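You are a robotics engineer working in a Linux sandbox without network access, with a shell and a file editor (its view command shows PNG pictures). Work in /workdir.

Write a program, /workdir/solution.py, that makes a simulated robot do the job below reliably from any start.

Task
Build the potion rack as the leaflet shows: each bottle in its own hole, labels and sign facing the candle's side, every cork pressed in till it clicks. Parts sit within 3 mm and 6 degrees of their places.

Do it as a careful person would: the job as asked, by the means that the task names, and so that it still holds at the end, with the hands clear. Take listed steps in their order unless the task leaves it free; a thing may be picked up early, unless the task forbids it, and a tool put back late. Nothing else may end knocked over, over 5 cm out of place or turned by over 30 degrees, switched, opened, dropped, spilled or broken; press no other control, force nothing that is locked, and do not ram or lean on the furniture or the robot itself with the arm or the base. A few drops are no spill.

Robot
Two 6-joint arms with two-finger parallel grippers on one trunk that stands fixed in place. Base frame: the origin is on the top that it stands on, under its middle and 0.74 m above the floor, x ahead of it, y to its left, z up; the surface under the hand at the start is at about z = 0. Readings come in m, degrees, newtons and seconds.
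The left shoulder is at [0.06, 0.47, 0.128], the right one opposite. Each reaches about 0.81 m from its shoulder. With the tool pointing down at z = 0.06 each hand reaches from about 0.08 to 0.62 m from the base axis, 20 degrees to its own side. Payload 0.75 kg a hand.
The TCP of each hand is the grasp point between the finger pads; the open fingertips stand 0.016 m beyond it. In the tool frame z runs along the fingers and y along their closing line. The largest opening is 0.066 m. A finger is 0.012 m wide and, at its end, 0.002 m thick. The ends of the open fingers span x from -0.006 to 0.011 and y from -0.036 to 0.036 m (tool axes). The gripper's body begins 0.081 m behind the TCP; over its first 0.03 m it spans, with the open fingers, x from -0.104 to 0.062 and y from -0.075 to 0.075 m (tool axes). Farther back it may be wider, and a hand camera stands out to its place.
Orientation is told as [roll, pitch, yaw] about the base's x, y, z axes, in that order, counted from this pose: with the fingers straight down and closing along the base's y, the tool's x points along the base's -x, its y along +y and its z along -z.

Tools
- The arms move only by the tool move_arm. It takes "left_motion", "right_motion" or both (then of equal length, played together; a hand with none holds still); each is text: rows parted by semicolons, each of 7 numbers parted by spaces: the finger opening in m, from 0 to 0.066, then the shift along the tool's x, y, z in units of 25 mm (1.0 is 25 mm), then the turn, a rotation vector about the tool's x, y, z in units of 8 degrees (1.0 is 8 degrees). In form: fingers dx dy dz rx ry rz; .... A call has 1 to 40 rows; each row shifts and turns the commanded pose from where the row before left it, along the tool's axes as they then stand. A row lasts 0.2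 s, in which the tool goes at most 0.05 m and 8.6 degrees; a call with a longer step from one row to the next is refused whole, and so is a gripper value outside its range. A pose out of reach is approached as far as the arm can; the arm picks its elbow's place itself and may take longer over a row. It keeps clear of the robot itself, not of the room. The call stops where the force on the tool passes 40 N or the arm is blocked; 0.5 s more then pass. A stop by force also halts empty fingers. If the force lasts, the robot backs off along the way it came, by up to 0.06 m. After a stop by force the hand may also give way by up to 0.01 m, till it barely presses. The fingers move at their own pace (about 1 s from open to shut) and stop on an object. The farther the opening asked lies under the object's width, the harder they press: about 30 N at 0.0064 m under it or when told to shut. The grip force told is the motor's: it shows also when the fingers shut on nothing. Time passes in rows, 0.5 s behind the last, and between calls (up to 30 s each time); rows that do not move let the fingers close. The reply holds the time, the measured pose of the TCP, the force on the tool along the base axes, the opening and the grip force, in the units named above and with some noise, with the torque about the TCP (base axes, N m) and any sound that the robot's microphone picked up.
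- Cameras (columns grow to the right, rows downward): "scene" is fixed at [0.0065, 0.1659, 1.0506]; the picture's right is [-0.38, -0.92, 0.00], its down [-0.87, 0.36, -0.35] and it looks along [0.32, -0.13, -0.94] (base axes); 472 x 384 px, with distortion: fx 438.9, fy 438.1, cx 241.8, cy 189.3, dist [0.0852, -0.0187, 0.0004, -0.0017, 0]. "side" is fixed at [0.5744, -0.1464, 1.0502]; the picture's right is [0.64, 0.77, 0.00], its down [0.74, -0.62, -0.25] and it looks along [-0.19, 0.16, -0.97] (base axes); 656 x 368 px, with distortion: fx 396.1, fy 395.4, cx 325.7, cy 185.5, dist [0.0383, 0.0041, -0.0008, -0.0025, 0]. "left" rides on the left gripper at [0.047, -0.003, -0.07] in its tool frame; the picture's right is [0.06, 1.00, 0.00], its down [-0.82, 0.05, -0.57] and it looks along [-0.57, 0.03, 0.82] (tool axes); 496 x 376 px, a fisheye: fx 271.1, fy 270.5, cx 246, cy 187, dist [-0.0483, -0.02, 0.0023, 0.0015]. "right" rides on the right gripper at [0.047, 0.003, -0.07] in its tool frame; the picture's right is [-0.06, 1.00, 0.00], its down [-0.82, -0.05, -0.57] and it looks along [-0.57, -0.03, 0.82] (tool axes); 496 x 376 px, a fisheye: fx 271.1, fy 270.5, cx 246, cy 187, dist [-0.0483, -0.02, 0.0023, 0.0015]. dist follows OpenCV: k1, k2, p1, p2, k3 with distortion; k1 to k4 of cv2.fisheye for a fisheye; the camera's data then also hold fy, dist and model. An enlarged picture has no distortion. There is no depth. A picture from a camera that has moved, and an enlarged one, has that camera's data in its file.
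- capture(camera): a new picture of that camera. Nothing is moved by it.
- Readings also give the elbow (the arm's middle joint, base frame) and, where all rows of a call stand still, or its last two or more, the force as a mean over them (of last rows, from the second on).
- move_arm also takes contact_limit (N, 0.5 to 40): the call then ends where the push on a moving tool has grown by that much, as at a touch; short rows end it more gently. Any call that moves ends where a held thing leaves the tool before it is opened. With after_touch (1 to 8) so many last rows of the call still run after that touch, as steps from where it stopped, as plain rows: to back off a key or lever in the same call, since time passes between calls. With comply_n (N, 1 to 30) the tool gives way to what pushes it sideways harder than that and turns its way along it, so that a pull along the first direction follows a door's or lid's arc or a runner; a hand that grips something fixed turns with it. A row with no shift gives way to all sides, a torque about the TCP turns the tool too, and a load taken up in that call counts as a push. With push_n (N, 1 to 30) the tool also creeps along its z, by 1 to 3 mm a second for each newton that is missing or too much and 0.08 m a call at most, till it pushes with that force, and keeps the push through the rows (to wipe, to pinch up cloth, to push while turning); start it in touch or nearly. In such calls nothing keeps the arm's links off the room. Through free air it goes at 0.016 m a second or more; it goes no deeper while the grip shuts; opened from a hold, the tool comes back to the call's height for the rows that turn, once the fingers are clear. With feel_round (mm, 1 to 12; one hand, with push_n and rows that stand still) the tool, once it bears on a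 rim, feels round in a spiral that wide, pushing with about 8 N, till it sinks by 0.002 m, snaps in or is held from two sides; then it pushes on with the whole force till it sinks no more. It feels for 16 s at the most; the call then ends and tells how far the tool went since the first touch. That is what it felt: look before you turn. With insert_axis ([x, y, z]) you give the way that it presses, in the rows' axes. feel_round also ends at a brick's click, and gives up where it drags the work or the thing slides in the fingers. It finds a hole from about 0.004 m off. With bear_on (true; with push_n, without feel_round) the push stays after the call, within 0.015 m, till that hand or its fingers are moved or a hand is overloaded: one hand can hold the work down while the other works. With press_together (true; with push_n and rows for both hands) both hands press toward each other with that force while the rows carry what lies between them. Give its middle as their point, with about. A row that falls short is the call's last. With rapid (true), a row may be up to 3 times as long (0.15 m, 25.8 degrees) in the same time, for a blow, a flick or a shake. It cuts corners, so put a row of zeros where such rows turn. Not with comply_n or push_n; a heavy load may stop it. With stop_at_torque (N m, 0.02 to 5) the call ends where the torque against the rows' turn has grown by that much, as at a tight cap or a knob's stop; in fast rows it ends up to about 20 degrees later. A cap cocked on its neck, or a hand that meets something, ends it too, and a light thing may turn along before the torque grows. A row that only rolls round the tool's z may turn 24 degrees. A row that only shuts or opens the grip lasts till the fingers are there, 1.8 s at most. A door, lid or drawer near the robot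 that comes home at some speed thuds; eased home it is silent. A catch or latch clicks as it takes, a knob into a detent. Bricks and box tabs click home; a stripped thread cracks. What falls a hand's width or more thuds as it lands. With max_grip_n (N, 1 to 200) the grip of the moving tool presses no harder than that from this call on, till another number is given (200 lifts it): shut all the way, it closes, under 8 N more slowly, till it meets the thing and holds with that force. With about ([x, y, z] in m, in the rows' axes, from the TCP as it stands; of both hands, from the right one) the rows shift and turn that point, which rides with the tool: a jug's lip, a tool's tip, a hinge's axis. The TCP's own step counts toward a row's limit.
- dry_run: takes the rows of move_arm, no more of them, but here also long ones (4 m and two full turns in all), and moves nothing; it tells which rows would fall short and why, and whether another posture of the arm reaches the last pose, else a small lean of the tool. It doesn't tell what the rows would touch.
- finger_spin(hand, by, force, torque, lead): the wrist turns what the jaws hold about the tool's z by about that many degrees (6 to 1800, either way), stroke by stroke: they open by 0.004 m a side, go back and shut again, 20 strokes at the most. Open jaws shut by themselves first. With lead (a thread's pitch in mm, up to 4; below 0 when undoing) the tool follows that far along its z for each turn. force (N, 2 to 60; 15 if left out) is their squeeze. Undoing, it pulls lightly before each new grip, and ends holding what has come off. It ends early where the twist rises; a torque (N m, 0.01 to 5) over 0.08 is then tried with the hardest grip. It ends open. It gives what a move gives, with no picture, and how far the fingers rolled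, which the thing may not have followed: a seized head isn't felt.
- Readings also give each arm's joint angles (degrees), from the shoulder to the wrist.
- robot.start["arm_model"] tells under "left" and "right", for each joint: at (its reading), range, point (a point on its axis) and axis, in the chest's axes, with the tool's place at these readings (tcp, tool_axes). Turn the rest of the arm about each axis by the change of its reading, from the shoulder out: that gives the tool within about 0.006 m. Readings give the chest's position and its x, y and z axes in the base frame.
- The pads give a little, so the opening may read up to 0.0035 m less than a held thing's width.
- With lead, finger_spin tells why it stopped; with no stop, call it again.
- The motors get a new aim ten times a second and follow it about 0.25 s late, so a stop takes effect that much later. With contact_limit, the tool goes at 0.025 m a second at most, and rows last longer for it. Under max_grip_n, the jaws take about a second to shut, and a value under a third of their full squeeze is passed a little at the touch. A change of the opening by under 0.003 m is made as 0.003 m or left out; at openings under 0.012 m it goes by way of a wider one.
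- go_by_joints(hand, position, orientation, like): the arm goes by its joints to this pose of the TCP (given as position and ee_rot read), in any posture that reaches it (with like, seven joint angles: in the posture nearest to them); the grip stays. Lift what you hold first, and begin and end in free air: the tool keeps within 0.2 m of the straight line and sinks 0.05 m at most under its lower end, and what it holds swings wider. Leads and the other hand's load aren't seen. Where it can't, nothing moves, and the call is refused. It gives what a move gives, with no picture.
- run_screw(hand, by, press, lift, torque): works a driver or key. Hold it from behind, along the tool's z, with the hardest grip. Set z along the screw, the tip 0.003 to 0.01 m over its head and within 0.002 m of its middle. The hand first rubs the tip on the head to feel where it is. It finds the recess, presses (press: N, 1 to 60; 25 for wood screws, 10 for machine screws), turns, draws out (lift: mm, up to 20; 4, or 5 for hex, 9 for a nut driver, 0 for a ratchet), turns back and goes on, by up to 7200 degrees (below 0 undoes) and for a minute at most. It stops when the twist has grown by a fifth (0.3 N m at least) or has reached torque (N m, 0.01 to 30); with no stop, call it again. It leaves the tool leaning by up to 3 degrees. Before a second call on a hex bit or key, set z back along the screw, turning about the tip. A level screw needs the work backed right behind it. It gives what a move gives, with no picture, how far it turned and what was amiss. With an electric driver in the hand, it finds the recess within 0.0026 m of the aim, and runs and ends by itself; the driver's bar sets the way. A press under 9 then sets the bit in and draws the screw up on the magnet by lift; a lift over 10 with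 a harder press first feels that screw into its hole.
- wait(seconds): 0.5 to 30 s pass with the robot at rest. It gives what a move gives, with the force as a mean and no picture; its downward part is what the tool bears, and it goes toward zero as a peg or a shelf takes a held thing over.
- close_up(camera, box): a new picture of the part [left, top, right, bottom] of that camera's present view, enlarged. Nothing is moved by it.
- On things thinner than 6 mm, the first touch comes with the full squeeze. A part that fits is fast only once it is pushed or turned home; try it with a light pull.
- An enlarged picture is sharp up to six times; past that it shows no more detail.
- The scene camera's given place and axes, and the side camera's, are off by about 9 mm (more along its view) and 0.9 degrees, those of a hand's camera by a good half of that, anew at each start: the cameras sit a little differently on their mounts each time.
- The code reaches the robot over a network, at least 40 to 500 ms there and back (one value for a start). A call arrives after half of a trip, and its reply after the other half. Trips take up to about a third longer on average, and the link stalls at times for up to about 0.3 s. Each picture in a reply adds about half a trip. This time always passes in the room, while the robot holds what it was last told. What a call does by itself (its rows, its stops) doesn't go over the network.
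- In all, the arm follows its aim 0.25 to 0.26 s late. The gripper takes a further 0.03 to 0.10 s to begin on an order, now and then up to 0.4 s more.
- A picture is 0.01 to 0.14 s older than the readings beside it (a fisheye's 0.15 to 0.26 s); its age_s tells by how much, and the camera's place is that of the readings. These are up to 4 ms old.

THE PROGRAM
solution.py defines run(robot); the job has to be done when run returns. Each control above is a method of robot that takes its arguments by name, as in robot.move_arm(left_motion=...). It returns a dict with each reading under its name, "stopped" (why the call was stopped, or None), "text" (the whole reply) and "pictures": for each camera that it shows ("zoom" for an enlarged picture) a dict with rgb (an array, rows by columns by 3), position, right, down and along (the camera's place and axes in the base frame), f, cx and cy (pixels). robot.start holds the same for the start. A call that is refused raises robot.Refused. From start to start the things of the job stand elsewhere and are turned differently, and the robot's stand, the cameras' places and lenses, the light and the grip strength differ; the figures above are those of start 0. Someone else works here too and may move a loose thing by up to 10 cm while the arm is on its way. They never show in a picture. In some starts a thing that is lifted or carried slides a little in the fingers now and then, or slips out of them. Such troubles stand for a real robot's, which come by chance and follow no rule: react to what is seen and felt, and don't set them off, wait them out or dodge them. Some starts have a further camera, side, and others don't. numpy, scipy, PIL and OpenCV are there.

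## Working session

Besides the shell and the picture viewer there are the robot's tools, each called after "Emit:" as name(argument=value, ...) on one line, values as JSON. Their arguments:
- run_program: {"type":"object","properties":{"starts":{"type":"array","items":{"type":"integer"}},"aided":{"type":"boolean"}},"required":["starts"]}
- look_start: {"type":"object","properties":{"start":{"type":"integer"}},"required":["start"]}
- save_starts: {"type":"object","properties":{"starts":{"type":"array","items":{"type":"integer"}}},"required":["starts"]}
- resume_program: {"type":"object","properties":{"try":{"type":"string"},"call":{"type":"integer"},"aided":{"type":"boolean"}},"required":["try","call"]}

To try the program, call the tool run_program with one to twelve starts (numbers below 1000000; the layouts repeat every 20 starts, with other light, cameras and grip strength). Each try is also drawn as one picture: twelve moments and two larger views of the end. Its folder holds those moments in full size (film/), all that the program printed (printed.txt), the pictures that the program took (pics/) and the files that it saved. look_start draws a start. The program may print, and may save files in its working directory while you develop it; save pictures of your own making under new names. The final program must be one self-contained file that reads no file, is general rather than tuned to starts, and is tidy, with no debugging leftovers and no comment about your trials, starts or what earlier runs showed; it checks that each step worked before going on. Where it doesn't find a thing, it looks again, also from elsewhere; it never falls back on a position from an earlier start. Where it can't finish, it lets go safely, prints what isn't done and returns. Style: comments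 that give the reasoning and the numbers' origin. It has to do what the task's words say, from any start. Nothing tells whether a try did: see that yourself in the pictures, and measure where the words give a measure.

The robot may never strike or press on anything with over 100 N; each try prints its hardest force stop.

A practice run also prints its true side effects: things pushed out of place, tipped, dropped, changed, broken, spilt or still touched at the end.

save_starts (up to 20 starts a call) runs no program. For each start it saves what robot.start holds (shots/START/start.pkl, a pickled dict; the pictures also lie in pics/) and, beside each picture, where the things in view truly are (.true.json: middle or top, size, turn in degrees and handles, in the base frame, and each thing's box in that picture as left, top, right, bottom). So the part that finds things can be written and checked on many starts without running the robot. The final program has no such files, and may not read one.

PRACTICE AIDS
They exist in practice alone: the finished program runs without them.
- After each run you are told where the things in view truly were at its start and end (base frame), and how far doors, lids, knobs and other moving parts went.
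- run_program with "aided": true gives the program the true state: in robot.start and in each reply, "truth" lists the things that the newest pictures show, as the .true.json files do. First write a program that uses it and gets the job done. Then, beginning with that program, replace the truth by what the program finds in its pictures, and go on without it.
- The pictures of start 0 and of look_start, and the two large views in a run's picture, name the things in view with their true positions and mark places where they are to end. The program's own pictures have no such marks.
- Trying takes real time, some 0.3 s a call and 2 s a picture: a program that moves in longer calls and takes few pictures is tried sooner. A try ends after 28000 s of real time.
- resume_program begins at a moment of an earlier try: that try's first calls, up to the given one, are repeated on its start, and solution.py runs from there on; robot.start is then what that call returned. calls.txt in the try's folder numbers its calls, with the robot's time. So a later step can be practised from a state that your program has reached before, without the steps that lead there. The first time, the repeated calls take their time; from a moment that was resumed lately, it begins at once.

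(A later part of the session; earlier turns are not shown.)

Emit:
run_program(starts=[72,73,74,75,76,77,78,79,80,81,82,83], aided=true)

```text
start 72: the program ran to its end; ended at 1678 s after 966 calls; force stops 0; side effects: none; picture: runs/082_start72/film.png
truly, at the start (base frame, m): rack end middle [0.41, 0.225, 0.069], turned -90.0 degrees; rack end middle [0.41, -0.355, 0.069], turned -90.0 degrees; holed shelf middle [0.187, -0.065, 0.018], turned -90.0 degrees; potion bottle middle [0.223, 0.308, 0.015], turned -36.0 degrees; potion bottle middle [0.208, -0.28, 0.041], turned -76.0 degrees; potion bottle middle [0.299, 0.322, 0.016], turned -102.0 degrees; potion bottle middle [0.166, -0.379, 0.041], turned 172.0 degrees; potions sign middle [0.42, -0.065, 0.027], turned -90.0 degrees; resin candle middle [0.357, -0.247, 0.038], turned -117.0 degrees; cork stopper middle [0.404, 0.2, 0.018], turned -92.0 degrees; cork stopper middle [0.345, -0.307, 0.018], turned -164.0 degrees; cork stopper middle [0.304, 0.094, 0.018], turned -103.0 degrees; cork stopper middle [0.171, -0.228, 0.018], turned 27.0 degrees; cotton napkin middle [0.304, -0.538, 0.023], its own corners [[0.31, -0.548, 0.001], [0.264, -0.635, 0.001], [0.329, -0.564, 0.001], [0.351, -0.416, 0.001]], 21% lying open; potion rack plinth middle [0.285, -0.065, 0.015], turned -90.0 degrees; potion project board middle [0.305, -0.065, 0.008], turned -90.0 degrees
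truly, at the end (base frame, m): rack end middle [0.297, 0.031, 0.074], turned -90.0 degrees; rack end middle [0.296, -0.163, 0.074], turned -90.0 degrees; holed shelf middle [0.297, -0.066, 0.041], turned -90.0 degrees; potion bottle middle [0.297, 0.002, 0.054], turned -90.0 degrees; potion bottle middle [0.296, -0.044, 0.054], turned -90.0 degrees; potion bottle middle [0.297, -0.09, 0.054], turned -90.0 degrees; potion bottle middle [0.296, -0.136, 0.054], turned -90.0 degrees; potions sign middle [0.297, -0.065, 0.132], turned -90.0 degrees; resin candle middle [0.256, -0.127, 0.042], turned 168.0 degrees; cork stopper middle [0.297, 0.002, 0.089], turned 87.0 degrees; cork stopper middle [0.296, -0.136, 0.089], turned 47.0 degrees; cork stopper middle [0.296, -0.044, 0.089], turned -164.0 degrees; cork stopper middle [0.297, -0.09, 0.089], turned 149.0 degrees; purple t-shirt middle [0.283, 0.43, 0.031], its own corners (two of the hem, then the upper outer ends) [[0.204, 0.425, 0.001], [0.276, 0.433, 0.001], [0.332, 0.332, 0.001], [0.228, 0.506, 0.001]], the middle of its top edge [0.367, 0.407, 0.005], 20% lying open; cotton napkin middle [0.304, -0.538, 0.023], its own corners [[0.31, -0.548, 0.001], [0.264, -0.635, 0.001], [0.329, -0.564, 0.001], [0.351, -0.416, 0.001]], 21% lying open; potion rack plinth middle [0.284, -0.066, 0.015], turned -90.0 degrees
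VERDICT ok 966 96

start 73: the program ran to its end; ended at 1611 s after 1217 calls; force stops 0; side effects: none; picture: runs/082_start73/film.png
truly, at the start (base frame, m): rack end middle [0.46, 0.275, 0.069], turned -90.0 degrees; rack end middle [0.46, -0.305, 0.069], turned -90.0 degrees; holed shelf middle [0.237, -0.015, 0.018], turned -90.0 degrees; potion bottle middle [0.3, 0.202, 0.041], turned -4.0 degrees; potion bottle middle [0.43, -0.162, 0.041], turned 129.0 degrees; potion bottle middle [0.416, 0.24, 0.041], turned -155.0 degrees; potion bottle middle [0.568, -0.319, 0.033], turned -71.0 degrees; potions sign middle [0.47, -0.015, 0.027], turned -90.0 degrees; resin candle middle [0.25, -0.304, 0.038], turned -148.0 degrees; cork stopper middle [0.151, 0.057, 0.01], turned 133.0 degrees; cork stopper middle [0.454, -0.334, 0.018], turned 39.0 degrees; cork stopper middle [0.242, 0.257, 0.018], turned -78.0 degrees; cork stopper middle [0.547, -0.259, 0.01], turned -18.0 degrees; potion rack plinth middle [0.335, -0.015, 0.015], turned -90.0 degrees; potion project board middle [0.355, -0.015, 0.008], turned -90.0 degrees; potion leaflet middle [0.616, -0.015, 0.133], turned -90.0 degrees
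truly, at the end (base frame, m): rack end middle [0.348, 0.08, 0.074], turned -90.0 degrees; rack end middle [0.348, -0.114, 0.074], turned -90.0 degrees; holed shelf middle [0.348, -0.016, 0.041], turned -90.0 degrees; potion bottle middle [0.348, 0.052, 0.054], turned -90.0 degrees; potion bottle middle [0.348, 0.006, 0.054], turned -90.0 degrees; potion bottle middle [0.348, -0.04, 0.054], turned -90.0 degrees; potion bottle middle [0.348, -0.086, 0.054], turned -90.0 degrees; potions sign middle [0.234, 0.224, 0.027], turned -90.0 degrees; resin candle middle [0.251, -0.304, 0.038], turned -148.0 degrees; cork stopper middle [0.348, 0.006, 0.089], turned -124.0 degrees; cork stopper middle [0.348, -0.086, 0.089], turned 22.0 degrees; cork stopper middle [0.348, 0.052, 0.089], turned -74.0 degrees; cork stopper middle [0.348, -0.04, 0.089], turned -15.0 degrees; purple t-shirt middle [0.333, 0.479, 0.032], its own corners (two of the hem, then the upper outer ends) [[0.254, 0.475, 0.001], [0.326, 0.483, 0.001], [0.382, 0.381, 0.001], [0.278, 0.556, 0.001]], the middle of its top edge [0.417, 0.457, 0.005], 20% lying open; cotton napkin middle [0.354, -0.488, 0.023], its own corners [[0.36, -0.498, 0.001], [0.314, -0.584, 0.001], [0.379, -0.514, 0.001], [0.401, -0.366, 0.001]], 21% lying open; potion rack plinth middle [0.336, -0.015, 0.015], turned -90.0 degrees
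Stopped: the sign could not be set in its place
Not done: sign, candle
VERDICT BAD 1217 107

start 74: the program ran to its end; ended at 1360 s after 975 calls; force stops 0; side effects: none; picture: runs/082_start74/film.png
truly, at the start (base frame, m): rack end middle [0.46, 0.275, 0.069], turned -90.0 degrees; rack end middle [0.46, -0.305, 0.069], turned -90.0 degrees; holed shelf middle [0.237, -0.015, 0.018], turned -90.0 degrees; potion bottle middle [0.361, 0.304, 0.041], turned -26.0 degrees; potion bottle middle [0.42, -0.118, 0.041], turned 35.0 degrees; potion bottle middle [0.369, 0.143, 0.041], turned 178.0 degrees; potion bottle middle [0.147, -0.211, 0.015], turned 29.0 degrees; potions sign middle [0.47, -0.015, 0.027], turned -90.0 degrees; resin candle middle [0.394, -0.325, 0.038], turned 177.0 degrees; cork stopper middle [0.576, 0.248, 0.01], turned -143.0 degrees; cork stopper middle [0.181, -0.251, 0.01], turned -53.0 degrees; cork stopper middle [0.215, 0.128, 0.018], turned -8.0 degrees; cork stopper middle [0.133, -0.34, 0.01], turned 38.0 degrees; potion rack plinth middle [0.335, -0.015, 0.015], turned -90.0 degrees; potion project board middle [0.355, -0.015, 0.008], turned -90.0 degrees; potion leaflet middle [0.616, -0.015, 0.133], turned -90.0 degrees
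truly, at the end (base frame, m): rack end middle [0.346, 0.082, 0.074], turned -90.0 degrees; rack end middle [0.346, -0.112, 0.074], turned -90.0 degrees; holed shelf middle [0.346, -0.015, 0.041], turned -90.0 degrees; potion bottle middle [0.347, 0.054, 0.054], turned -91.0 degrees; potion bottle middle [0.346, 0.008, 0.054], turned -91.0 degrees; potion bottle middle [0.346, -0.038, 0.054], turned -90.0 degrees; potion bottle middle [0.345, -0.084, 0.054], turned -89.0 degrees; potions sign middle [0.346, -0.015, 0.132], turned -90.0 degrees; resin candle middle [0.306, -0.077, 0.042], turned 28.0 degrees; cork stopper middle [0.347, 0.054, 0.089], turned 165.0 degrees; cork stopper middle [0.346, -0.038, 0.089], turned -152.0 degrees; cork stopper middle [0.346, 0.008, 0.089], turned -170.0 degrees; cork stopper middle [0.345, -0.084, 0.089], turned -125.0 degrees; purple t-shirt middle [0.333, 0.479, 0.032], its own corners (two of the hem, then the upper outer ends) [[0.254, 0.475, 0.001], [0.326, 0.483, 0.001], [0.382, 0.381, 0.001], [0.278, 0.556, 0.001]], the middle of its top edge [0.417, 0.457, 0.005], 20% lying open; cotton napkin middle [0.354, -0.488, 0.023], its own corners [[0.36, -0.498, 0.001], [0.314, -0.585, 0.001], [0.379, -0.514, 0.001], [0.401, -0.366, 0.001]], 21% lying open; potion rack plinth middle [0.334, -0.015, 0.015], turned -90.0 degrees
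VERDICT ok 975 111

start 75: the program ran to its end; ended at 1679 s after 1161 calls; force stops 0; side effects: none; picture: runs/082_start75/film.png
truly, at the start (base frame, m): rack end middle [0.46, 0.275, 0.069], turned -90.0 degrees; rack end middle [0.46, -0.305, 0.069], turned -90.0 degrees; holed shelf middle [0.237, -0.015, 0.018], turned -90.0 degrees; potion bottle middle [0.314, 0.364, 0.015], turned -121.0 degrees; potion bottle middle [0.512, -0.384, 0.033], turned -69.0 degrees; potion bottle middle [0.133, 0.085, 0.033], turned -101.0 degrees; potion bottle middle [0.106, -0.095, 0.033], turned -147.0 degrees; potions sign middle [0.47, -0.015, 0.027], turned -90.0 degrees; resin candle middle [0.423, -0.104, 0.038], turned 68.0 degrees; cork stopper middle [0.23, 0.168, 0.018], turned 65.0 degrees; cork stopper middle [0.377, -0.337, 0.018], turned -44.0 degrees; cork stopper middle [0.303, 0.137, 0.018], turned 6.0 degrees; cork stopper middle [0.214, -0.231, 0.018], turned 150.0 degrees; potion rack plinth middle [0.335, -0.015, 0.015], turned -90.0 degrees; potion project board middle [0.355, -0.015, 0.008], turned -90.0 degrees; potion leaflet middle [0.616, -0.015, 0.133], turned -90.0 degrees
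truly, at the end (base frame, m): rack end middle [0.347, 0.083, 0.074], turned -90.0 degrees; rack end middle [0.347, -0.111, 0.074], turned -90.0 degrees; holed shelf middle [0.347, -0.014, 0.041], turned -90.0 degrees; potion bottle middle [0.347, 0.055, 0.054], turned -90.0 degrees; potion bottle middle [0.347, 0.009, 0.054], turned -90.0 degrees; potion bottle middle [0.346, -0.037, 0.054], turned -90.0 degrees; potion bottle middle [0.346, -0.083, 0.054], turned -90.0 degrees; potions sign middle [0.347, -0.014, 0.132], turned -90.0 degrees; resin candle middle [0.306, -0.077, 0.042], turned -51.0 degrees; cork stopper middle [0.347, 0.055, 0.089], turned 75.0 degrees; cork stopper middle [0.346, -0.083, 0.089], turned 180.0 degrees; cork stopper middle [0.347, 0.009, 0.089], turned -13.0 degrees; cork stopper middle [0.346, -0.037, 0.089], turned 98.0 degrees; purple t-shirt middle [0.333, 0.48, 0.031], its own corners (two of the hem, then the upper outer ends) [[0.254, 0.475, 0.001], [0.326, 0.483, 0.001], [0.382, 0.382, 0.001], [0.278, 0.556, 0.001]], the middle of its top edge [0.417, 0.457, 0.005], 20% lying open; cotton napkin middle [0.354, -0.488, 0.023], its own corners [[0.36, -0.498, 0.001], [0.314, -0.584, 0.001], [0.379, -0.514, 0.001], [0.401, -0.366, 0.001]], 21% lying open; potion rack plinth middle [0.335, -0.015, 0.015], turned -90.0 degrees
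VERDICT ok 1161 114

start 76: the program ran to its end; ended at 1522 s after 924 calls; force stops 0; side effects: none; picture: runs/082_start76/film.png
truly, at the start (base frame, m): rack end middle [0.46, 0.275, 0.069], turned -90.0 degrees; rack end middle [0.46, -0.305, 0.069], turned -90.0 degrees; holed shelf middle [0.237, -0.015, 0.018], turned -90.0 degrees; potion bottle middle [0.283, 0.253, 0.041], turned 16.0 degrees; potion bottle middle [0.418, -0.256, 0.041], turned -20.0 degrees; potion bottle middle [0.541, 0.271, 0.033], turned 88.0 degrees; potion bottle middle [0.246, -0.391, 0.033], turned -10.0 degrees; potions sign middle [0.47, -0.015, 0.027], turned -90.0 degrees; resin candle middle [0.285, -0.205, 0.038], turned 3.0 degrees; cork stopper middle [0.35, 0.354, 0.01], turned -99.0 degrees; cork stopper middle [0.197, -0.332, 0.018], turned -117.0 degrees; cork stopper middle [0.452, 0.241, 0.018], turned 100.0 degrees; cork stopper middle [0.497, -0.381, 0.01], turned 94.0 degrees; potion rack plinth middle [0.335, -0.015, 0.015], turned -90.0 degrees; potion project board middle [0.355, -0.015, 0.008], turned -90.0 degrees; potion leaflet middle [0.616, -0.015, 0.133], turned -90.0 degrees
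truly, at the end (base frame, m): rack end middle [0.346, 0.081, 0.074], turned -90.0 degrees; rack end middle [0.347, -0.113, 0.074], turned -90.0 degrees; holed shelf middle [0.346, -0.016, 0.041], turned -90.0 degrees; potion bottle middle [0.345, 0.053, 0.054], turned -90.0 degrees; potion bottle middle [0.346, 0.007, 0.054], turned -90.0 degrees; potion bottle middle [0.346, -0.039, 0.054], turned -89.0 degrees; potion bottle middle [0.347, -0.086, 0.054], turned -90.0 degrees; potions sign middle [0.346, -0.015, 0.132], turned -90.0 degrees; resin candle middle [0.305, -0.078, 0.042], turned -149.0 degrees; cork stopper middle [0.345, 0.053, 0.089], turned 95.0 degrees; cork stopper middle [0.346, -0.039, 0.089], turned 151.0 degrees; cork stopper middle [0.346, 0.007, 0.089], turned 134.0 degrees; cork stopper middle [0.347, -0.086, 0.089], turned 92.0 degrees; purple t-shirt middle [0.333, 0.48, 0.032], its own corners (two of the hem, then the upper outer ends) [[0.254, 0.475, 0.001], [0.326, 0.483, 0.001], [0.382, 0.381, 0.001], [0.278, 0.556, 0.001]], the middle of its top edge [0.417, 0.457, 0.005], 20% lying open; cotton napkin middle [0.354, -0.488, 0.023], its own corners [[0.36, -0.498, 0.001], [0.314, -0.584, 0.001], [0.379, -0.514, 0.001], [0.401, -0.366, 0.001]], 21% lying open; potion rack plinth middle [0.334, -0.015, 0.015], turned -90.0 degrees
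VERDICT ok 924 103

start 77: the program ran to its end; ended at 1385 s after 963 calls; force stops 0; side effects: none; picture: runs/082_start77/film.png
truly, at the start (base frame, m): rack end middle [0.46, 0.275, 0.069], turned -90.0 degrees; rack end middle [0.46, -0.305, 0.069], turned -90.0 degrees; holed shelf middle [0.237, -0.015, 0.018], turned -90.0 degrees; potion bottle middle [0.392, 0.178, 0.041], turned -47.0 degrees; potion bottle middle [0.083, -0.251, 0.033], turned -112.0 degrees; potion bottle middle [0.395, 0.294, 0.041], turned -101.0 degrees; potion bottle middle [0.379, -0.288, 0.041], turned -111.0 degrees; potions sign middle [0.47, -0.015, 0.027], turned -90.0 degrees; resin candle middle [0.244, -0.319, 0.038], turned -130.0 degrees; cork stopper middle [0.127, 0.104, 0.01], turned 172.0 degrees; cork stopper middle [0.496, -0.259, 0.018], turned 127.0 degrees; cork stopper middle [0.331, 0.297, 0.018], turned 158.0 degrees; cork stopper middle [0.453, -0.273, 0.018], turned 100.0 degrees; potion rack plinth middle [0.335, -0.015, 0.015], turned -90.0 degrees; potion project board middle [0.355, -0.015, 0.008], turned -90.0 degrees; potion leaflet middle [0.616, -0.015, 0.133], turned -90.0 degrees
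truly, at the end (base frame, m): rack end middle [0.347, 0.082, 0.074], turned -90.0 degrees; rack end middle [0.347, -0.112, 0.074], turned -90.0 degrees; holed shelf middle [0.346, -0.015, 0.041], turned -90.0 degrees; potion bottle middle [0.346, 0.055, 0.054], turned -90.0 degrees; potion bottle middle [0.347, 0.008, 0.054], turned -91.0 degrees; potion bottle middle [0.346, -0.038, 0.054], turned -90.0 degrees; potion bottle middle [0.347, -0.083, 0.054], turned -90.0 degrees; potions sign middle [0.346, -0.015, 0.132], turned -90.0 degrees; resin candle middle [0.305, -0.077, 0.042], turned 64.0 degrees; cork stopper middle [0.347, 0.008, 0.089], turned -71.0 degrees; cork stopper middle [0.346, -0.038, 0.089], turned 107.0 degrees; cork stopper middle [0.346, 0.055, 0.089], turned 19.0 degrees; cork stopper middle [0.347, -0.083, 0.089], turned 132.0 degrees; purple t-shirt middle [0.333, 0.479, 0.032], its own corners (two of the hem, then the upper outer ends) [[0.254, 0.475, 0.001], [0.326, 0.483, 0.001], [0.382, 0.381, 0.001], [0.278, 0.556, 0.001]], the middle of its top edge [0.417, 0.457, 0.005], 20% lying open; cotton napkin middle [0.354, -0.488, 0.023], its own corners [[0.36, -0.498, 0.001], [0.314, -0.584, 0.001], [0.379, -0.514, 0.001], [0.401, -0.366, 0.001]], 21% lying open; potion rack plinth middle [0.334, -0.015, 0.015], turned -90.0 degrees
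VERDICT ok 963 96

start 78: the program ran to its end; ended at 1503 s after 868 calls; force stops 0; side effects: none; picture: runs/082_start78/film.png
truly, at the start (base frame, m): rack end middle [0.46, 0.275, 0.069], turned -90.0 degrees; rack end middle [0.46, -0.305, 0.069], turned -90.0 degrees; holed shelf middle [0.237, -0.015, 0.018], turned -90.0 degrees; potion bottle middle [0.591, 0.321, 0.033], turned -68.0 degrees; potion bottle middle [0.592, -0.314, 0.033], turned -162.0 degrees; potion bottle middle [0.369, 0.18, 0.041], turned -105.0 degrees; potion bottle middle [0.397, -0.221, 0.041], turned -112.0 degrees; potions sign middle [0.47, -0.015, 0.027], turned -90.0 degrees; resin candle middle [0.217, -0.201, 0.038], turned 0.0 degrees; cork stopper middle [0.474, 0.307, 0.018], turned -16.0 degrees; cork stopper middle [0.327, -0.171, 0.018], turned -13.0 degrees; cork stopper middle [0.407, 0.122, 0.018], turned 28.0 degrees; cork stopper middle [0.46, -0.275, 0.018], turned 113.0 degrees; potion rack plinth middle [0.335, -0.015, 0.015], turned -90.0 degrees; potion project board middle [0.355, -0.015, 0.008], turned -90.0 degrees; potion leaflet middle [0.616, -0.015, 0.133], turned -90.0 degrees
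truly, at the end (base frame, m): rack end middle [0.346, 0.082, 0.074], turned -90.0 degrees; rack end middle [0.346, -0.112, 0.074], turned -90.0 degrees; holed shelf middle [0.346, -0.015, 0.041], turned -90.0 degrees; potion bottle middle [0.346, 0.054, 0.054], turned -90.0 degrees; potion bottle middle [0.347, 0.008, 0.054], turned -90.0 degrees; potion bottle middle [0.346, -0.037, 0.054], turned -90.0 degrees; potion bottle middle [0.346, -0.084, 0.054], turned -90.0 degrees; potions sign middle [0.346, -0.016, 0.132], turned -90.0 degrees; resin candle middle [0.305, -0.077, 0.042], turned -92.0 degrees; cork stopper middle [0.346, 0.054, 0.089], turned 135.0 degrees; cork stopper middle [0.346, -0.037, 0.089], turned -96.0 degrees; cork stopper middle [0.347, 0.008, 0.089], turned 115.0 degrees; cork stopper middle [0.346, -0.084, 0.089], turned 127.0 degrees; purple t-shirt middle [0.333, 0.479, 0.032], its own corners (two of the hem, then the upper outer ends) [[0.254, 0.475, 0.001], [0.326, 0.483, 0.001], [0.382, 0.381, 0.001], [0.278, 0.556, 0.001]], the middle of its top edge [0.417, 0.457, 0.005], 20% lying open; cotton napkin middle [0.354, -0.488, 0.023], its own corners [[0.36, -0.498, 0.001], [0.314, -0.585, 0.001], [0.379, -0.514, 0.001], [0.401, -0.366, 0.001]], 21% lying open; potion rack plinth middle [0.334, -0.016, 0.015], turned -90.0 degrees
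VERDICT ok 868 88

start 79: the program ran to its end; ended at 1398 s after 1016 calls; force stops 0; side effects: none; picture: runs/082_start79/film.png
truly, at the start (base frame, m): rack end middle [0.41, 0.225, 0.069], turned -90.0 degrees; rack end middle [0.41, -0.355, 0.069], turned -90.0 degrees; holed shelf middle [0.187, -0.065, 0.018], turned -90.0 degrees; potion bottle middle [0.391, 0.31, 0.015], turned 128.0 degrees; potion bottle middle [0.293, -0.233, 0.041], turned -109.0 degrees; potion bottle middle [0.351, 0.245, 0.041], turned 12.0 degrees; potion bottle middle [0.264, -0.364, 0.041], turned -38.0 degrees; potions sign middle [0.42, -0.065, 0.027], turned -90.0 degrees; resin candle middle [0.361, -0.439, 0.01], turned -1.0 degrees; cork stopper middle [0.392, 0.174, 0.018], turned -105.0 degrees; cork stopper middle [0.372, -0.313, 0.018], turned 75.0 degrees; cork stopper middle [0.163, 0.121, 0.018], turned -112.0 degrees; cork stopper middle [0.245, -0.228, 0.018], turned 85.0 degrees; potion rack plinth middle [0.285, -0.065, 0.015], turned -90.0 degrees; potion project board middle [0.305, -0.065, 0.008], turned -90.0 degrees; potion leaflet middle [0.566, -0.065, 0.133], turned -90.0 degrees
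truly, at the end (base frame, m): rack end middle [0.296, 0.032, 0.074], turned -90.0 degrees; rack end middle [0.296, -0.162, 0.074], turned -90.0 degrees; holed shelf middle [0.296, -0.066, 0.041], turned -90.0 degrees; potion bottle middle [0.295, 0.003, 0.054], turned -90.0 degrees; potion bottle middle [0.296, -0.043, 0.054], turned -90.0 degrees; potion bottle middle [0.296, -0.088, 0.054], turned -89.0 degrees; potion bottle middle [0.296, -0.135, 0.054], turned -90.0 degrees; potions sign middle [0.296, -0.065, 0.132], turned -90.0 degrees; resin candle middle [0.255, -0.127, 0.042], turned 47.0 degrees; cork stopper middle [0.295, 0.003, 0.089], turned 165.0 degrees; cork stopper middle [0.296, -0.135, 0.089], turned -104.0 degrees; cork stopper middle [0.296, -0.043, 0.089], turned -99.0 degrees; cork stopper middle [0.296, -0.088, 0.089], turned -14.0 degrees; purple t-shirt middle [0.283, 0.43, 0.031], its own corners (two of the hem, then the upper outer ends) [[0.204, 0.425, 0.001], [0.276, 0.433, 0.001], [0.332, 0.331, 0.001], [0.228, 0.506, 0.001]], the middle of its top edge [0.367, 0.407, 0.005], 20% lying open; cotton napkin middle [0.304, -0.538, 0.023], its own corners [[0.31, -0.548, 0.001], [0.264, -0.635, 0.001], [0.329, -0.564, 0.001], [0.352, -0.416, 0.001]], 21% lying open; potion rack plinth middle [0.284, -0.065, 0.015], turned -90.0 degrees
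VERDICT ok 1016 108

start 80: the program ran to its end; ended at 1277 s after 934 calls; force stops 0; side effects: none; picture: runs/082_start80/film.png
truly, at the start (base frame, m): rack end middle [0.46, 0.275, 0.069], turned -90.0 degrees; rack end middle [0.46, -0.305, 0.069], turned -90.0 degrees; holed shelf middle [0.237, -0.015, 0.018], turned -90.0 degrees; potion bottle middle [0.574, 0.299, 0.033], turned -45.0 degrees; potion bottle middle [0.211, -0.394, 0.033], turned -139.0 degrees; potion bottle middle [0.264, 0.26, 0.041], turned 153.0 degrees; potion bottle middle [0.486, -0.163, 0.041], turned -86.0 degrees; potions sign middle [0.47, -0.015, 0.027], turned -90.0 degrees; resin candle middle [0.563, -0.29, 0.03], turned 23.0 degrees; cork stopper middle [0.171, -0.088, 0.01], turned 13.0 degrees; cork stopper middle [0.219, -0.275, 0.018], turned 14.0 degrees; cork stopper middle [0.374, 0.2, 0.018], turned 121.0 degrees; cork stopper middle [0.305, -0.228, 0.018], turned 58.0 degrees; potion rack plinth middle [0.335, -0.015, 0.015], turned -90.0 degrees; potion project board middle [0.355, -0.015, 0.008], turned -90.0 degrees; potion leaflet middle [0.616, -0.015, 0.133], turned -90.0 degrees
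truly, at the end (base frame, m): rack end middle [0.347, 0.083, 0.074], turned -90.0 degrees; rack end middle [0.347, -0.112, 0.074], turned -90.0 degrees; holed shelf middle [0.347, -0.015, 0.041], turned -90.0 degrees; potion bottle middle [0.347, 0.055, 0.054], turned -90.0 degrees; potion bottle middle [0.348, 0.009, 0.054], turned -90.0 degrees; potion bottle middle [0.347, -0.037, 0.054], turned -90.0 degrees; potion bottle middle [0.347, -0.084, 0.054], turned -90.0 degrees; potions sign middle [0.348, -0.014, 0.132], turned -90.0 degrees; resin candle middle [0.306, -0.076, 0.042], turned 19.0 degrees; cork stopper middle [0.348, 0.009, 0.089], turned -121.0 degrees; cork stopper middle [0.347, -0.084, 0.089], turned -14.0 degrees; cork stopper middle [0.347, 0.055, 0.089], turned 16.0 degrees; cork stopper middle [0.347, -0.037, 0.089], turned -14.0 degrees; purple t-shirt middle [0.333, 0.479, 0.032], its own corners (two of the hem, then the upper outer ends) [[0.254, 0.475, 0.001], [0.326, 0.483, 0.001], [0.382, 0.381, 0.001], [0.278, 0.556, 0.001]], the middle of its top edge [0.417, 0.457, 0.005], 20% lying open; cotton napkin middle [0.354, -0.488, 0.023], its own corners [[0.36, -0.498, 0.001], [0.314, -0.584, 0.001], [0.379, -0.514, 0.001], [0.401, -0.366, 0.001]], 21% lying open; potion rack plinth middle [0.335, -0.015, 0.015], turned -90.0 degrees
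VERDICT ok 934 75

start 81: the program ran to its end; ended at 1684 s after 1191 calls; force stops 0; side effects: none; picture: runs/082_start81/film.png
truly, at the start (base frame, m): rack end middle [0.46, 0.275, 0.069], turned -90.0 degrees; rack end middle [0.46, -0.305, 0.069], turned -90.0 degrees; holed shelf middle [0.237, -0.015, 0.018], turned -90.0 degrees; potion bottle middle [0.599, 0.247, 0.033], turned 117.0 degrees; potion bottle middle [0.357, -0.336, 0.041], turned 55.0 degrees; potion bottle middle [0.471, 0.232, 0.041], turned -99.0 degrees; potion bottle middle [0.109, -0.122, 0.033], turned -124.0 degrees; potions sign middle [0.47, -0.015, 0.027], turned -90.0 degrees; resin candle middle [0.46, -0.378, 0.008], turned -179.0 degrees; cork stopper middle [0.166, -0.018, 0.01], turned -148.0 degrees; cork stopper middle [0.454, -0.268, 0.018], turned -97.0 degrees; cork stopper middle [0.285, 0.156, 0.018], turned -116.0 degrees; cork stopper middle [0.437, -0.094, 0.018], turned 68.0 degrees; potion rack plinth middle [0.335, -0.015, 0.015], turned -90.0 degrees; potion project board middle [0.355, -0.015, 0.008], turned -90.0 degrees; purple t-shirt middle [0.333, 0.479, 0.032], its own corners (two of the hem, then the upper outer ends) [[0.254, 0.475, 0.001], [0.326, 0.483, 0.001], [0.382, 0.381, 0.001], [0.278, 0.556, 0.001]], the middle of its top edge [0.417, 0.457, 0.005], 20% lying open
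truly, at the end (base frame, m): rack end middle [0.347, 0.083, 0.074], turned -90.0 degrees; rack end middle [0.348, -0.111, 0.074], turned -90.0 degrees; holed shelf middle [0.348, -0.014, 0.041], turned -90.0 degrees; potion bottle middle [0.348, 0.055, 0.054], turned -90.0 degrees; potion bottle middle [0.348, 0.009, 0.054], turned -90.0 degrees; potion bottle middle [0.347, -0.038, 0.054], turned -90.0 degrees; potion bottle middle [0.347, -0.083, 0.054], turned -90.0 degrees; potions sign middle [0.347, -0.015, 0.132], turned -90.0 degrees; resin candle middle [0.306, -0.077, 0.042], turned -140.0 degrees; cork stopper middle [0.348, 0.009, 0.089], turned 106.0 degrees; cork stopper middle [0.347, -0.083, 0.089], turned -19.0 degrees; cork stopper middle [0.348, 0.055, 0.089], turned 156.0 degrees; cork stopper middle [0.347, -0.038, 0.089], turned 75.0 degrees; purple t-shirt middle [0.333, 0.479, 0.032], its own corners (two of the hem, then the upper outer ends) [[0.254, 0.475, 0.001], [0.326, 0.483, 0.001], [0.382, 0.381, 0.001], [0.278, 0.556, 0.001]], the middle of its top edge [0.417, 0.457, 0.005], 20% lying open; cotton napkin middle [0.354, -0.488, 0.023], its own corners [[0.36, -0.498, 0.001], [0.314, -0.584, 0.001], [0.379, -0.514, 0.001], [0.401, -0.366, 0.001]], 21% lying open; potion rack plinth middle [0.335, -0.014, 0.015], turned -90.0 degrees
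VERDICT ok 1191 103

start 82: the program ran to its end; ended at 1396 s after 926 calls; force stops 0; side effects: none; picture: runs/082_start82/film.png
truly, at the start (base frame, m): rack end middle [0.41, 0.225, 0.069], turned -90.0 degrees; rack end middle [0.41, -0.355, 0.069], turned -90.0 degrees; holed shelf middle [0.187, -0.065, 0.018], turned -90.0 degrees; potion bottle middle [0.545, 0.264, 0.033], turned 115.0 degrees; potion bottle middle [0.277, -0.384, 0.041], turned -90.0 degrees; potion bottle middle [0.407, 0.13, 0.041], turned -55.0 degrees; potion bottle middle [0.092, -0.14, 0.033], turned -40.0 degrees; potions sign middle [0.42, -0.065, 0.027], turned -90.0 degrees; resin candle middle [0.343, -0.345, 0.038], turned -7.0 degrees; cork stopper middle [0.205, 0.262, 0.018], turned -107.0 degrees; cork stopper middle [0.444, -0.321, 0.018], turned 57.0 degrees; cork stopper middle [0.255, 0.087, 0.018], turned 158.0 degrees; cork stopper middle [0.353, -0.188, 0.018], turned -80.0 degrees; potion rack plinth middle [0.285, -0.065, 0.015], turned -90.0 degrees; purple t-shirt middle [0.283, 0.429, 0.032], its own corners (two of the hem, then the upper outer ends) [[0.204, 0.425, 0.001], [0.276, 0.433, 0.001], [0.332, 0.331, 0.001], [0.228, 0.506, 0.001]], the middle of its top edge [0.367, 0.407, 0.005], 20% lying open; potion project board middle [0.305, -0.065, 0.008], turned -90.0 degrees
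truly, at the end (base frame, m): rack end middle [0.297, 0.032, 0.074], turned -90.0 degrees; rack end middle [0.296, -0.162, 0.074], turned -90.0 degrees; holed shelf middle [0.297, -0.066, 0.041], turned -90.0 degrees; potion bottle middle [0.297, 0.003, 0.054], turned -90.0 degrees; potion bottle middle [0.297, -0.043, 0.054], turned -90.0 degrees; potion bottle middle [0.297, -0.089, 0.054], turned -90.0 degrees; potion bottle middle [0.296, -0.135, 0.054], turned -90.0 degrees; potions sign middle [0.297, -0.066, 0.132], turned -90.0 degrees; resin candle middle [0.255, -0.127, 0.042], turned -131.0 degrees; cork stopper middle [0.297, 0.003, 0.089], turned 46.0 degrees; cork stopper middle [0.296, -0.135, 0.089], turned -47.0 degrees; cork stopper middle [0.297, -0.043, 0.089], turned 161.0 degrees; cork stopper middle [0.297, -0.089, 0.089], turned 74.0 degrees; purple t-shirt middle [0.283, 0.429, 0.032], its own corners (two of the hem, then the upper outer ends) [[0.204, 0.425, 0.001], [0.276, 0.433, 0.001], [0.332, 0.331, 0.001], [0.228, 0.506, 0.001]], the middle of its top edge [0.367, 0.407, 0.005], 20% lying open; cotton napkin middle [0.304, -0.538, 0.023], its own corners [[0.31, -0.548, 0.001], [0.264, -0.634, 0.001], [0.329, -0.564, 0.001], [0.351, -0.416, 0.001]], 21% lying open; potion rack plinth middle [0.285, -0.065, 0.015], turned -90.0 degrees
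VERDICT ok 926 108

start 83: the program ran to its end; ended at 1369 s after 967 calls; force stops 0; side effects: none; picture: runs/082_start83/film.png
truly, at the start (base frame, m): rack end middle [0.46, 0.275, 0.069], turned -90.0 degrees; rack end middle [0.46, -0.305, 0.069], turned -90.0 degrees; holed shelf middle [0.237, -0.015, 0.018], turned -90.0 degrees; potion bottle middle [0.591, 0.251, 0.033], turned 141.0 degrees; potion bottle middle [0.316, -0.231, 0.041], turned -61.0 degrees; potion bottle middle [0.58, 0.322, 0.033], turned 30.0 degrees; potion bottle middle [0.512, -0.405, 0.033], turned -102.0 degrees; potions sign middle [0.47, -0.015, 0.027], turned -90.0 degrees; resin candle middle [0.469, -0.185, 0.038], turned 45.0 degrees; cork stopper middle [0.421, 0.191, 0.018], turned -19.0 degrees; cork stopper middle [0.394, -0.287, 0.018], turned -171.0 degrees; cork stopper middle [0.105, 0.049, 0.01], turned -32.0 degrees; cork stopper middle [0.421, -0.083, 0.018], turned -57.0 degrees; potion rack plinth middle [0.335, -0.015, 0.015], turned -90.0 degrees; potion project board middle [0.355, -0.015, 0.008], turned -90.0 degrees; potion leaflet middle [0.616, -0.015, 0.133], turned -90.0 degrees
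truly, at the end (base frame, m): rack end middle [0.346, 0.082, 0.074], turned -90.0 degrees; rack end middle [0.346, -0.112, 0.074], turned -90.0 degrees; holed shelf middle [0.347, -0.016, 0.041], turned -90.0 degrees; potion bottle middle [0.346, 0.053, 0.054], turned -90.0 degrees; potion bottle middle [0.347, 0.007, 0.054], turned -90.0 degrees; potion bottle middle [0.346, -0.039, 0.054], turned -90.0 degrees; potion bottle middle [0.346, -0.085, 0.054], turned -90.0 degrees; potions sign middle [0.346, -0.015, 0.132], turned -90.0 degrees; resin candle middle [0.306, -0.077, 0.042], turned -2.0 degrees; cork stopper middle [0.346, 0.053, 0.089], turned -137.0 degrees; cork stopper middle [0.346, -0.085, 0.089], turned 53.0 degrees; cork stopper middle [0.347, 0.007, 0.089], turned 42.0 degrees; cork stopper middle [0.346, -0.039, 0.089], turned -114.0 degrees; purple t-shirt middle [0.333, 0.479, 0.032], its own corners (two of the hem, then the upper outer ends) [[0.254, 0.475, 0.001], [0.326, 0.483, 0.001], [0.382, 0.381, 0.001], [0.278, 0.556, 0.001]], the middle of its top edge [0.417, 0.457, 0.005], 20% lying open; cotton napkin middle [0.354, -0.488, 0.023], its own corners [[0.36, -0.498, 0.001], [0.314, -0.585, 0.001], [0.379, -0.514, 0.001], [0.401, -0.366, 0.001]], 21% lying open; potion rack plinth middle [0.335, -0.015, 0.015], turned -90.0 degrees
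VERDICT ok 967 90
```

```bash
cd /workdir && awk '/CHECKPOINT cork_of_the_blue/{f=1} f' runs/082_start73/log.txt | grep -v -E "hardest|stops so far" | cut -c1-230 | head -150
```

```text
CHECKPOINT cork_of_the_blue_bottle call 770
plan sign 6.54 [('right', [-90.0, 30.0], 1.5, 2.0, [353.0, -17.0, 113.0], 0)]
   [771] TRUTH cork stopper [347.0, -87.0, 89.0] 22.0 0
   pre sign 1.0 0.98 271 [-0.2  -0.52 -0.16  0.44  0.83  1.22]
   at grasp [ 0.27 -0.5   0.33  1.87  0.86  1.95][ 0.1  -0.23  0.27  0.37  0.97 -0.28]
   hold sign 1.0 0.99 [-0.13 -0.25  0.13 -0.08 -0.    0.29] 0.0028
plan sign 5.07 [('right', [-90.0, 30.0], 0.0, 2.1, [353.0, -17.0, 113.0], 0)]
   rack right 0.73 [ 0.03 -0.03 -0.28 -0.41 -1.66 -1.22]
   plinth 1.0 [0.1  0.49 1.96 0.03]
   rack left 0.7 [ 0.01 -0.09 -0.06 -0.49 -2.7   0.4 ]
   plinth 0.99 [ 0.    0.69  2.06 -0.08]
   hold sign 0.97 0.92 [ 0.17  0.53  0.28 -1.5  -0.35  1.46] 0.0028
   host right end 0.98 [-0.55 -6.79 -0.06]
   host left end 0.97 [-0.18 -7.08 -0.28]
      sink [ 0.  -0.4  1.9] [-0.3 -0.9 -1.6] [-0.5 -0.7 -4.2] [-0.8 -0.1 -6.5] [0.1 1.2 1.7]
   hold sign 0.96 0.92 [-0.2  -0.18  0.05  0.53  0.01 -0.92] 0.0028
   in [-0.67  0.02 -0.04 -0.66  0.01 -7.3 ]
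      wriggle
      wriggle
      wriggle
      wriggle
      wriggle
  FAIL 831 the sign jams
plan sign 7.04 [('right', [-90.0, 30.0], 0.0, 4.0, [353.0, -17.0, 113.0], 0)]
   rack right 0.84 [ 0.02  0.03 -0.07 -0.34 -0.28 -0.88]
   plinth 1.0 [0.03 0.49 0.52 0.01]
   rack left 0.89 [ 0.11 -0.02  0.01 -0.3  -0.93  0.03]
   plinth 0.98 [-0.03  0.51  0.37  0.05]
   hold sign 0.99 0.94 [-0.04 -1.45  0.19 -0.38 -0.2  -0.39] 0.0028
   host right end 0.98 [-0.4  -0.3   0.15]
   host left end 1.0 [-0.05 -0.45  0.2 ]
      wriggle
      wriggle
      wriggle
      wriggle
      wriggle
  FAIL 859 the sign jams
plan sign 9.21 [('right', [-90.0, 31.0], 0.0, 6.2, [353.0, -17.0, 113.0], 0)]
   rack right 0.8 [ 0.01  0.1  -0.03  0.39 -0.92 -0.4 ]
   plinth 1.0 [0.02 0.13 0.86 0.02]
   rack left 0.8 [ 0.06 -0.07 -0.03  0.43 -1.69 -0.02]
   plinth 0.99 [0.02 0.02 0.95 0.05]
   hold sign 0.96 0.94 [ 0.18 -1.15  0.    0.3  -0.04 -2.29] 0.0028
   host right end 0.92 [-0.1  -2.11  0.25]
   host left end 0.95 [ 0.18 -2.85  0.22]
      wriggle
      wriggle
      wriggle
      wriggle
      wriggle
  FAIL 887 the sign jams
plan sign 11.37 [('right', [-90.0, 33.0], 0.0, 8.4, [353.0, -17.0, 113.0], 0)]
   rack right 0.83 [ 0.01  0.14  0.    0.74 -0.72 -0.27]
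   plinth 1.0 [0.02 0.11 0.75 0.02]
   rack left 0.79 [ 0.08 -0.03  0.01  0.61 -1.27  0.01]
   plinth 0.99 [0.03 0.01 0.81 0.06]
   hold sign 0.95 0.94 [ 0.31 -1.26  0.08  0.29 -0.09 -0.97] 0.0028
   host right end 0.92 [-0.12 -1.6   0.2 ]
   host left end 0.95 [ 0.21 -2.16  0.25]
      wriggle
      wriggle
      wriggle
      wriggle
      wriggle
  FAIL 915 the sign jams
plan sign 13.56 [('right', [-90.0, 34.0], 0.0, 10.6, [353.0, -17.0, 113.0], 0)]
   rack right 0.85 [ 0.04  0.16 -0.03  0.81 -0.96 -0.17]
   plinth 1.0 [-0.01  0.06  0.84  0.02]
   rack left 0.79 [ 0.06 -0.03 -0.    0.62 -1.24  0.18]
   plinth 0.98 [0.04 0.02 0.83 0.03]
   hold sign 0.96 0.94 [ 0.24 -1.09  0.16 -0.29 -0.09 -0.86] 0.0028
   host right end 0.94 [-0.05 -2.02  0.23]
   host left end 0.94 [ 0.08 -2.38  0.23]
      wriggle
      wriggle
      wriggle
      wriggle
      wriggle
  FAIL 943 the sign jams
plan sign 15.72 [('right', [-90.0, 35.0], 0.0, 12.7, [353.0, -17.0, 113.0], 0)]
   rack right 0.86 [ 0.03  0.21 -0.07  1.04 -0.86 -0.13]
   plinth 1.0 [0.02 0.06 0.78 0.02]
   rack left 0.82 [ 0.11 -0.02  0.01  0.71 -1.1   0.19]
   plinth 0.99 [ 0.04 -0.01  0.78  0.05]
   hold sign 0.96 0.95 [ 0.34 -1.    0.1   0.11 -0.08 -1.1 ] 0.0028
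   host right end 0.94 [-0.06 -1.95  0.23]
   host left end 0.95 [ 0.08 -2.19  0.19]
      wriggle
      wriggle
      wriggle
      wriggle
      wriggle
  FAIL 971 the sign jams
plan sign 17.88 [('right', [-90.0, 36.0], 0.0, 14.9, [353.0, -17.0, 113.0], 0)]
   rack right 0.85 [ 0.05  0.2  -0.06  0.98 -0.76 -0.2 ]
   plinth 1.0 [-0.02  0.01  0.7   0.02]
   rack left 0.79 [ 0.12 -0.02  0.01  0.76 -1.22  0.25]
   plinth 0.99 [ 0.04 -0.01  0.85  0.03]
   hold sign 0.96 0.95 [ 0.3  -1.14  0.13 -0.18 -0.1  -0.49] 0.0028
   host right end 0.94 [ 0.11 -2.47  0.23]
   host left end 0.95 [ 0.19 -2.35  0.2 ]
      wriggle
      wriggle
      wriggle
      wriggle
      wriggle
  FAIL 999 the sign jams
plan sign 20.05 [('right', [-90.0, 37.0], 0.0, 17.1, [353.0, -17.0, 113.0], 0)]
   rack right 0.86 [ 0.06  0.16 -0.03  1.3  -0.87 -0.07]
   plinth 1.0 [-0.04  0.02  0.76  0.02]
   rack left 0.82 [ 0.05  0.02 -0.02  0.62 -0.88  0.75]
   plinth 0.96 [ 0.05  0.05  0.64 -0.08]
   hold sign 0.96 0.95 [ 0.13 -1.09  0.12  0.1  -0.02 -0.94] 0.0028
   host right end 0.94 [-0.07 -3.1   0.27]
   host left end 0.95 [ 0.03 -3.27  0.15]
      wriggle
      wriggle
      wriggle
      wriggle
      wriggle
  FAIL 1027 the sign jams
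plan sign 22.21 [('right', [-90.0, 38.0], 0.0, 19.2, [353.0, -17.0, 113.0], 0)]
   rack right 0.85 [ 0.06  0.14 -0.22  1.15 -1.04  0.34]
   plinth 1.0 [0.08 0.11 0.7  0.02]
   rack left 0.81 [ 0.08  0.   -0.01  0.87 -1.08  0.4 ]
   plinth 0.97 [ 0.05 -0.07  0.74 -0.04]
   hold sign 0.96 0.95 [ 0.13 -0.79  0.13  0.17  0.04 -1.3 ] 0.0028
   host right end 0.93 [ 0.34 -2.67  0.27]
   host left end 0.95 [ 0.08 -2.56  0.12]
      wriggle
      wriggle
      wriggle
      wriggle
      wriggle
  FAIL 1055 the sign jams
plan sign 24.21 [('right', [-90.0, 39.0], 0.0, 21.2, [353.0, -17.0, 113.0], 0)]
   rack right 0.85 [ 0.06  0.22 -0.11  1.18 -0.93  0.29]
   plinth 1.0 [ 0.   -0.03  0.73  0.02]
   rack left 0.79 [ 0.06 -0.   -0.05  0.78 -0.81  0.88]
   plinth 0.97 [ 0.08 -0.02  0.55 -0.13]
   hold sign 0.97 0.95 [ 0.17 -1.07  0.1  -0.1  -0.05 -0.37] 0.0028
   host right end 0.98 [-0.01 -3.31  0.25]
   host left end 0.96 [ 0.49 -3.3   0.16]
      wriggle
      wriggle
      wriggle
      wriggle
      wriggle
  FAIL 1083 the sign jams
plan sign 26.13 [('right', [-90.0, 40.0], 0.0, 23.1, [353.0, -17.0, 113.0], 0)]
```

```bash
cd /workdir && for s in 72 74 75 76 77 78 79 80 81 82 83; do echo == $s; grep -E "FAIL|STOP|thud|slip|leant" runs/082_start$s/log.txt | grep -v -E "hardest|stops so far" | cut -c1-160; done
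```

```text
== 72
== 74
  FAIL 615 the cork of the green bottle is not where it was
== 75
  FAIL 596 the cork of the green bottle is not where it was
  FAIL 944 the cork of the blue bottle does not go in
  FAIL 959 the cork of the blue bottle is not where it was
  FAIL 1030 the fingers missed the sign
== 76
== 77
  FAIL 899 the candle does not go in
== 78
== 79
== 80
== 81
  FAIL 922 the cork of the blue bottle is not where it was
== 82
== 83
```

```bash
cd /workdir && cat src/30_parts.py; ls runs/082_start73/ov | awk -F_ '$1>770 && $1<870' | tr '\n' ' '; awk '/CHECKPOINT cork_of_the_blue/{f=1} f' runs/082_start73/log.txt | grep -v -E "hardest|stops so far" | cut -c1-230 | tail -42
```

```text
# ------------------------------------------------------------------ the kit (mm, measured in enlarged pictures)
# Every part's frame is that of its place in the finished rack: z up, x away from the candle's side, the origin in
# the middle of the underside. The plinth's and the board's origins lie in their top faces.

def block(half_x, half_y, z0, z1, x=0.0, y=0.0):
    return np.concatenate([np.c_[rect(half_x, half_y, x, y), [z] * 4] for z in (z0, z1)])


def plinth_shape():
    s = Shape("slate").solid(block(42, 118, -13, 0))
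    for outline in (rect(42, 118), rect(18.2, 3.2, 12, 97)[::-1], rect(18.2, 3.2, 12, -97)[::-1],
                    circle(8.3, -29, -62)[::-1]):
        s.face(outline, 0)
    return s.done()


def shelf_shape():
    s = Shape("orange").plate(rect(27, 108), 0, 4, solid=False)
    holes = [(3.4, -97)] + [(15.5, y) for y in (-69, -23, 23, 69)] + [(3.4, 97)]
    for half, y in holes:
        s.plate(rect(15.5, half, 0, y)[::-1], 0, 4, solid=False)
    sides = [-108] + [y + k * half for half, y in holes for k in (-1, 1)] + [108]
    for a, b in zip(sides[::2], sides[1::2]):
        s.solid(block(16, (b - a) / 2, 0, 4, 0, (a + b) / 2))
    for x in (-21.25, 21.25):
        s.solid(block(5.75, 108, 0, 4, x))
    return s.done()


def upright_plate(tone, half, pieces, thickness, axes):
    """A flat part on edge, from the right half of its outline and the stretches of that which span convex pieces."""
    s, half = Shape(tone), np.array(half, float)
    s.plate(mirrored(half), -thickness / 2, thickness / 2, axes, solid=False)
    for piece in pieces:
        outline = mirrored(half[piece])
        s.solid(np.concatenate([np.c_[outline, [k * thickness / 2] * len(outline)] @ axes for k in (-1, 1)]))
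    return s.done()


def end_shape():
    half = [(16.3, 0), (18, 1.7), (18, 9), (27, 9), (27, 27), (15.3, 27), (10.4, 117), (6.4, 123), (2.4, 118),
            (2.4, 107)]
    return upright_plate("black", half, ([0, 1, 2], [3, 4], [5, 6, 7]), 6, np.array([EX, EZ, -EY]))


def sign_shape():
    half = [(91.7, 0), (93.5, 2.5), (93.5, 6), (100.5, 6), (100.5, 2.5), (102.3, 0), (108, 0), (108, 24), (41, 38)]
    return upright_plate("purple", half, ([0, 2], [2, 6, 7, 8]), 4, np.array([EY, EZ, EX]))


def bottle_shape():
    body = np.r_[block(14.9, 13.7, 1.2, 52.4), block(13.7, 14.9, 1.2, 52.4), block(13.7, 13.7, 0, 53.6)]
    s = Shape().pebble(body)
    s.lathe(11.3, 53.6, 8.8, 57, rims=(False, False)).lathe(8.8, 57, 8.8, 63.4, rims=(False, False))    # the neck
    return s.lathe(10, 63.4, 10, 66).face(circle(6.1)[::-1], 66).done()


def cork_shape():
    return Shape().lathe(6.2, 0.4, 6.2, 8.1, rims=(True, False)).lathe(9.45, 8.1, 9.45, 18.6).done()


def candle_shape():
    flame = np.concatenate([np.c_[circle(r)[::2], [z] * 16] for r, z in ((0.8, 43.3), (3.3, 49.3), (0.4, 60))])
    return Shape().lathe(8, 0.2, 8, 43.3).pebble(flame).done()


def board_shape():
    return Shape().solid(block(165, 330, -8, 0)).face(rect(165, 330), 0).done()


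# A finger's sections as (z, x from, x to, y from, y to) in the tool frame, y counted from half the opening.
FINGER = ((-81, -22, 22, 3, 24), (-48, -29, 29, 5, 24), (-20, -15.25, 14.8, 3.6, 18), (16, -2.2, 7.8, 0, 1.7))


def finger_sections(opening):
    return [[np.c_[rect((x1 - x0) / 2, (y1 - y0) / 2, (x0 + x1) / 2, side * (y0 + y1 + opening / MM) / 2), [z] * 4]
             for z, x0, x1, y0, y1 in FINGER] for side in (1, -1)]


def fingers_shape(opening):
    s = Shape("black").solid(block(30, 75, -102, -81))         # the rail
    for base, root, middle, tip in finger_sections(opening):
        s.solid(np.r_[base, root, middle]).solid(np.r_[middle, tip]).loft(middle, tip, rims=(False, True))
    return s.done()


PLINTH, SHELF, END, SIGN, BOARD = plinth_shape(), shelf_shape(), end_shape(), sign_shape(), board_shape()
BOTTLE, CORK, CANDLE = bottle_shape(), cork_shape(), candle_shape()
COLOURS = ("green", "purple", "red", "blue")
BOARD_TOP, PLINTH_TOP = 8 * MM, 21 * MM
BOARD_RGB = np.array([150.0, 100.0, 60.0])
# Where the kit is laid out on its board, from the middle of the plinth's top.
BOARD_AT, SHELF_AT, SIGN_AT = shift(0.02, 0, -0.013), shift(-0.098, 0, -0.005), shift(0.135, 0, -0.013)
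END_AT = {side: shift(0.125, 0.29 * side, -0.013) for side in (1, -1)}
775_pre_sign.jpg 786_hold_sign.jpg 793_rack.jpg 796_rack.jpg 804_hold_sign.jpg 808_host_left_end.jpg 808_host_right_end.jpg 824_hold_sign.jpg 839_rack.jpg 841_rack.jpg 849_hold_sign.jpg 853_host_left_end.jpg 853_host_right_end.jpg 867_rack.jpg 869_rack.jpg    host right end 1.0 [ 0.26 -5.88  0.09]
   host left end 0.92 [ 0.29 -5.07  0.02]
      wriggle
      wriggle
      wriggle
      wriggle
      wriggle
  FAIL 1139 the sign jams
plan sign 29.91 [('right', [-90.0, 41.0], 0.0, 26.9, [353.0, -17.0, 113.0], 0)]
   rack right 0.88 [ 0.06  0.08 -0.07  1.55 -0.94  0.47]
   plinth 1.0 [-0.01  0.03  0.86  0.02]
   rack left 0.74 [ 0.04  0.04 -0.02  1.11 -1.06  0.49]
   plinth 0.98 [ 0.05 -0.04  0.87 -0.07]
   hold sign 0.98 0.96 [ 0.25 -0.88 -0.04  0.57  0.02 -0.36] 0.0028
   host right end 1.0 [ 0.03 -5.95  0.13]
   host left end 0.95 [ 0.34 -5.1   0.06]
      wriggle
      wriggle
      wriggle
      wriggle
      wriggle
  FAIL 1167 the sign jams
plan sign 31.65 [('right', [-90.0, 42.0], 0.0, 28.6, [353.0, -17.0, 113.0], 0)]
   rack right 0.85 [ 0.06  0.09 -0.27  1.41 -1.29  0.35]
   plinth 1.0 [0.05 0.12 0.76 0.02]
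   rack left 0.74 [ 0.04  0.04 -0.04  1.19 -1.16  0.49]
   plinth 0.97 [ 0.06 -0.07  0.98 -0.08]
   hold sign 0.99 0.97 [ 0.2  -0.39  0.03 -0.05  0.02 -0.88] 0.0028
   host right end 0.99 [ 0.24 -6.37  0.07]
   host left end 0.9 [ 0.35 -5.18 -0.04]
      wriggle
      wriggle
      wriggle
      wriggle
      wriggle
  FAIL 1195 the sign jams
Stopped: the sign could not be set in its place
Not done: sign, candle
   [1202] TRUTH potions sign [233.0, 222.0, 28.0] -91.0 1
      sink [-0.  -0.2  0.8] [-0.1 -0.4 -0.1] [-0.1 -0.3 -0.4] [-0.1 -1.4  7.1]
VERDICT BAD 1217 107
rig 2.1/2/0 lef 2.1/2/0 she 1.0/0/0 gre 2.0/0/0 pur 2.0/0/0 red 2.0/0/0 blu 2.0/0/0 cor 2.1/0/0 cor 2.1/0/0 cor 2.1/0/0 cor 2.1/0/0 sig 284.9/0/0 can 233.8/0/0
```

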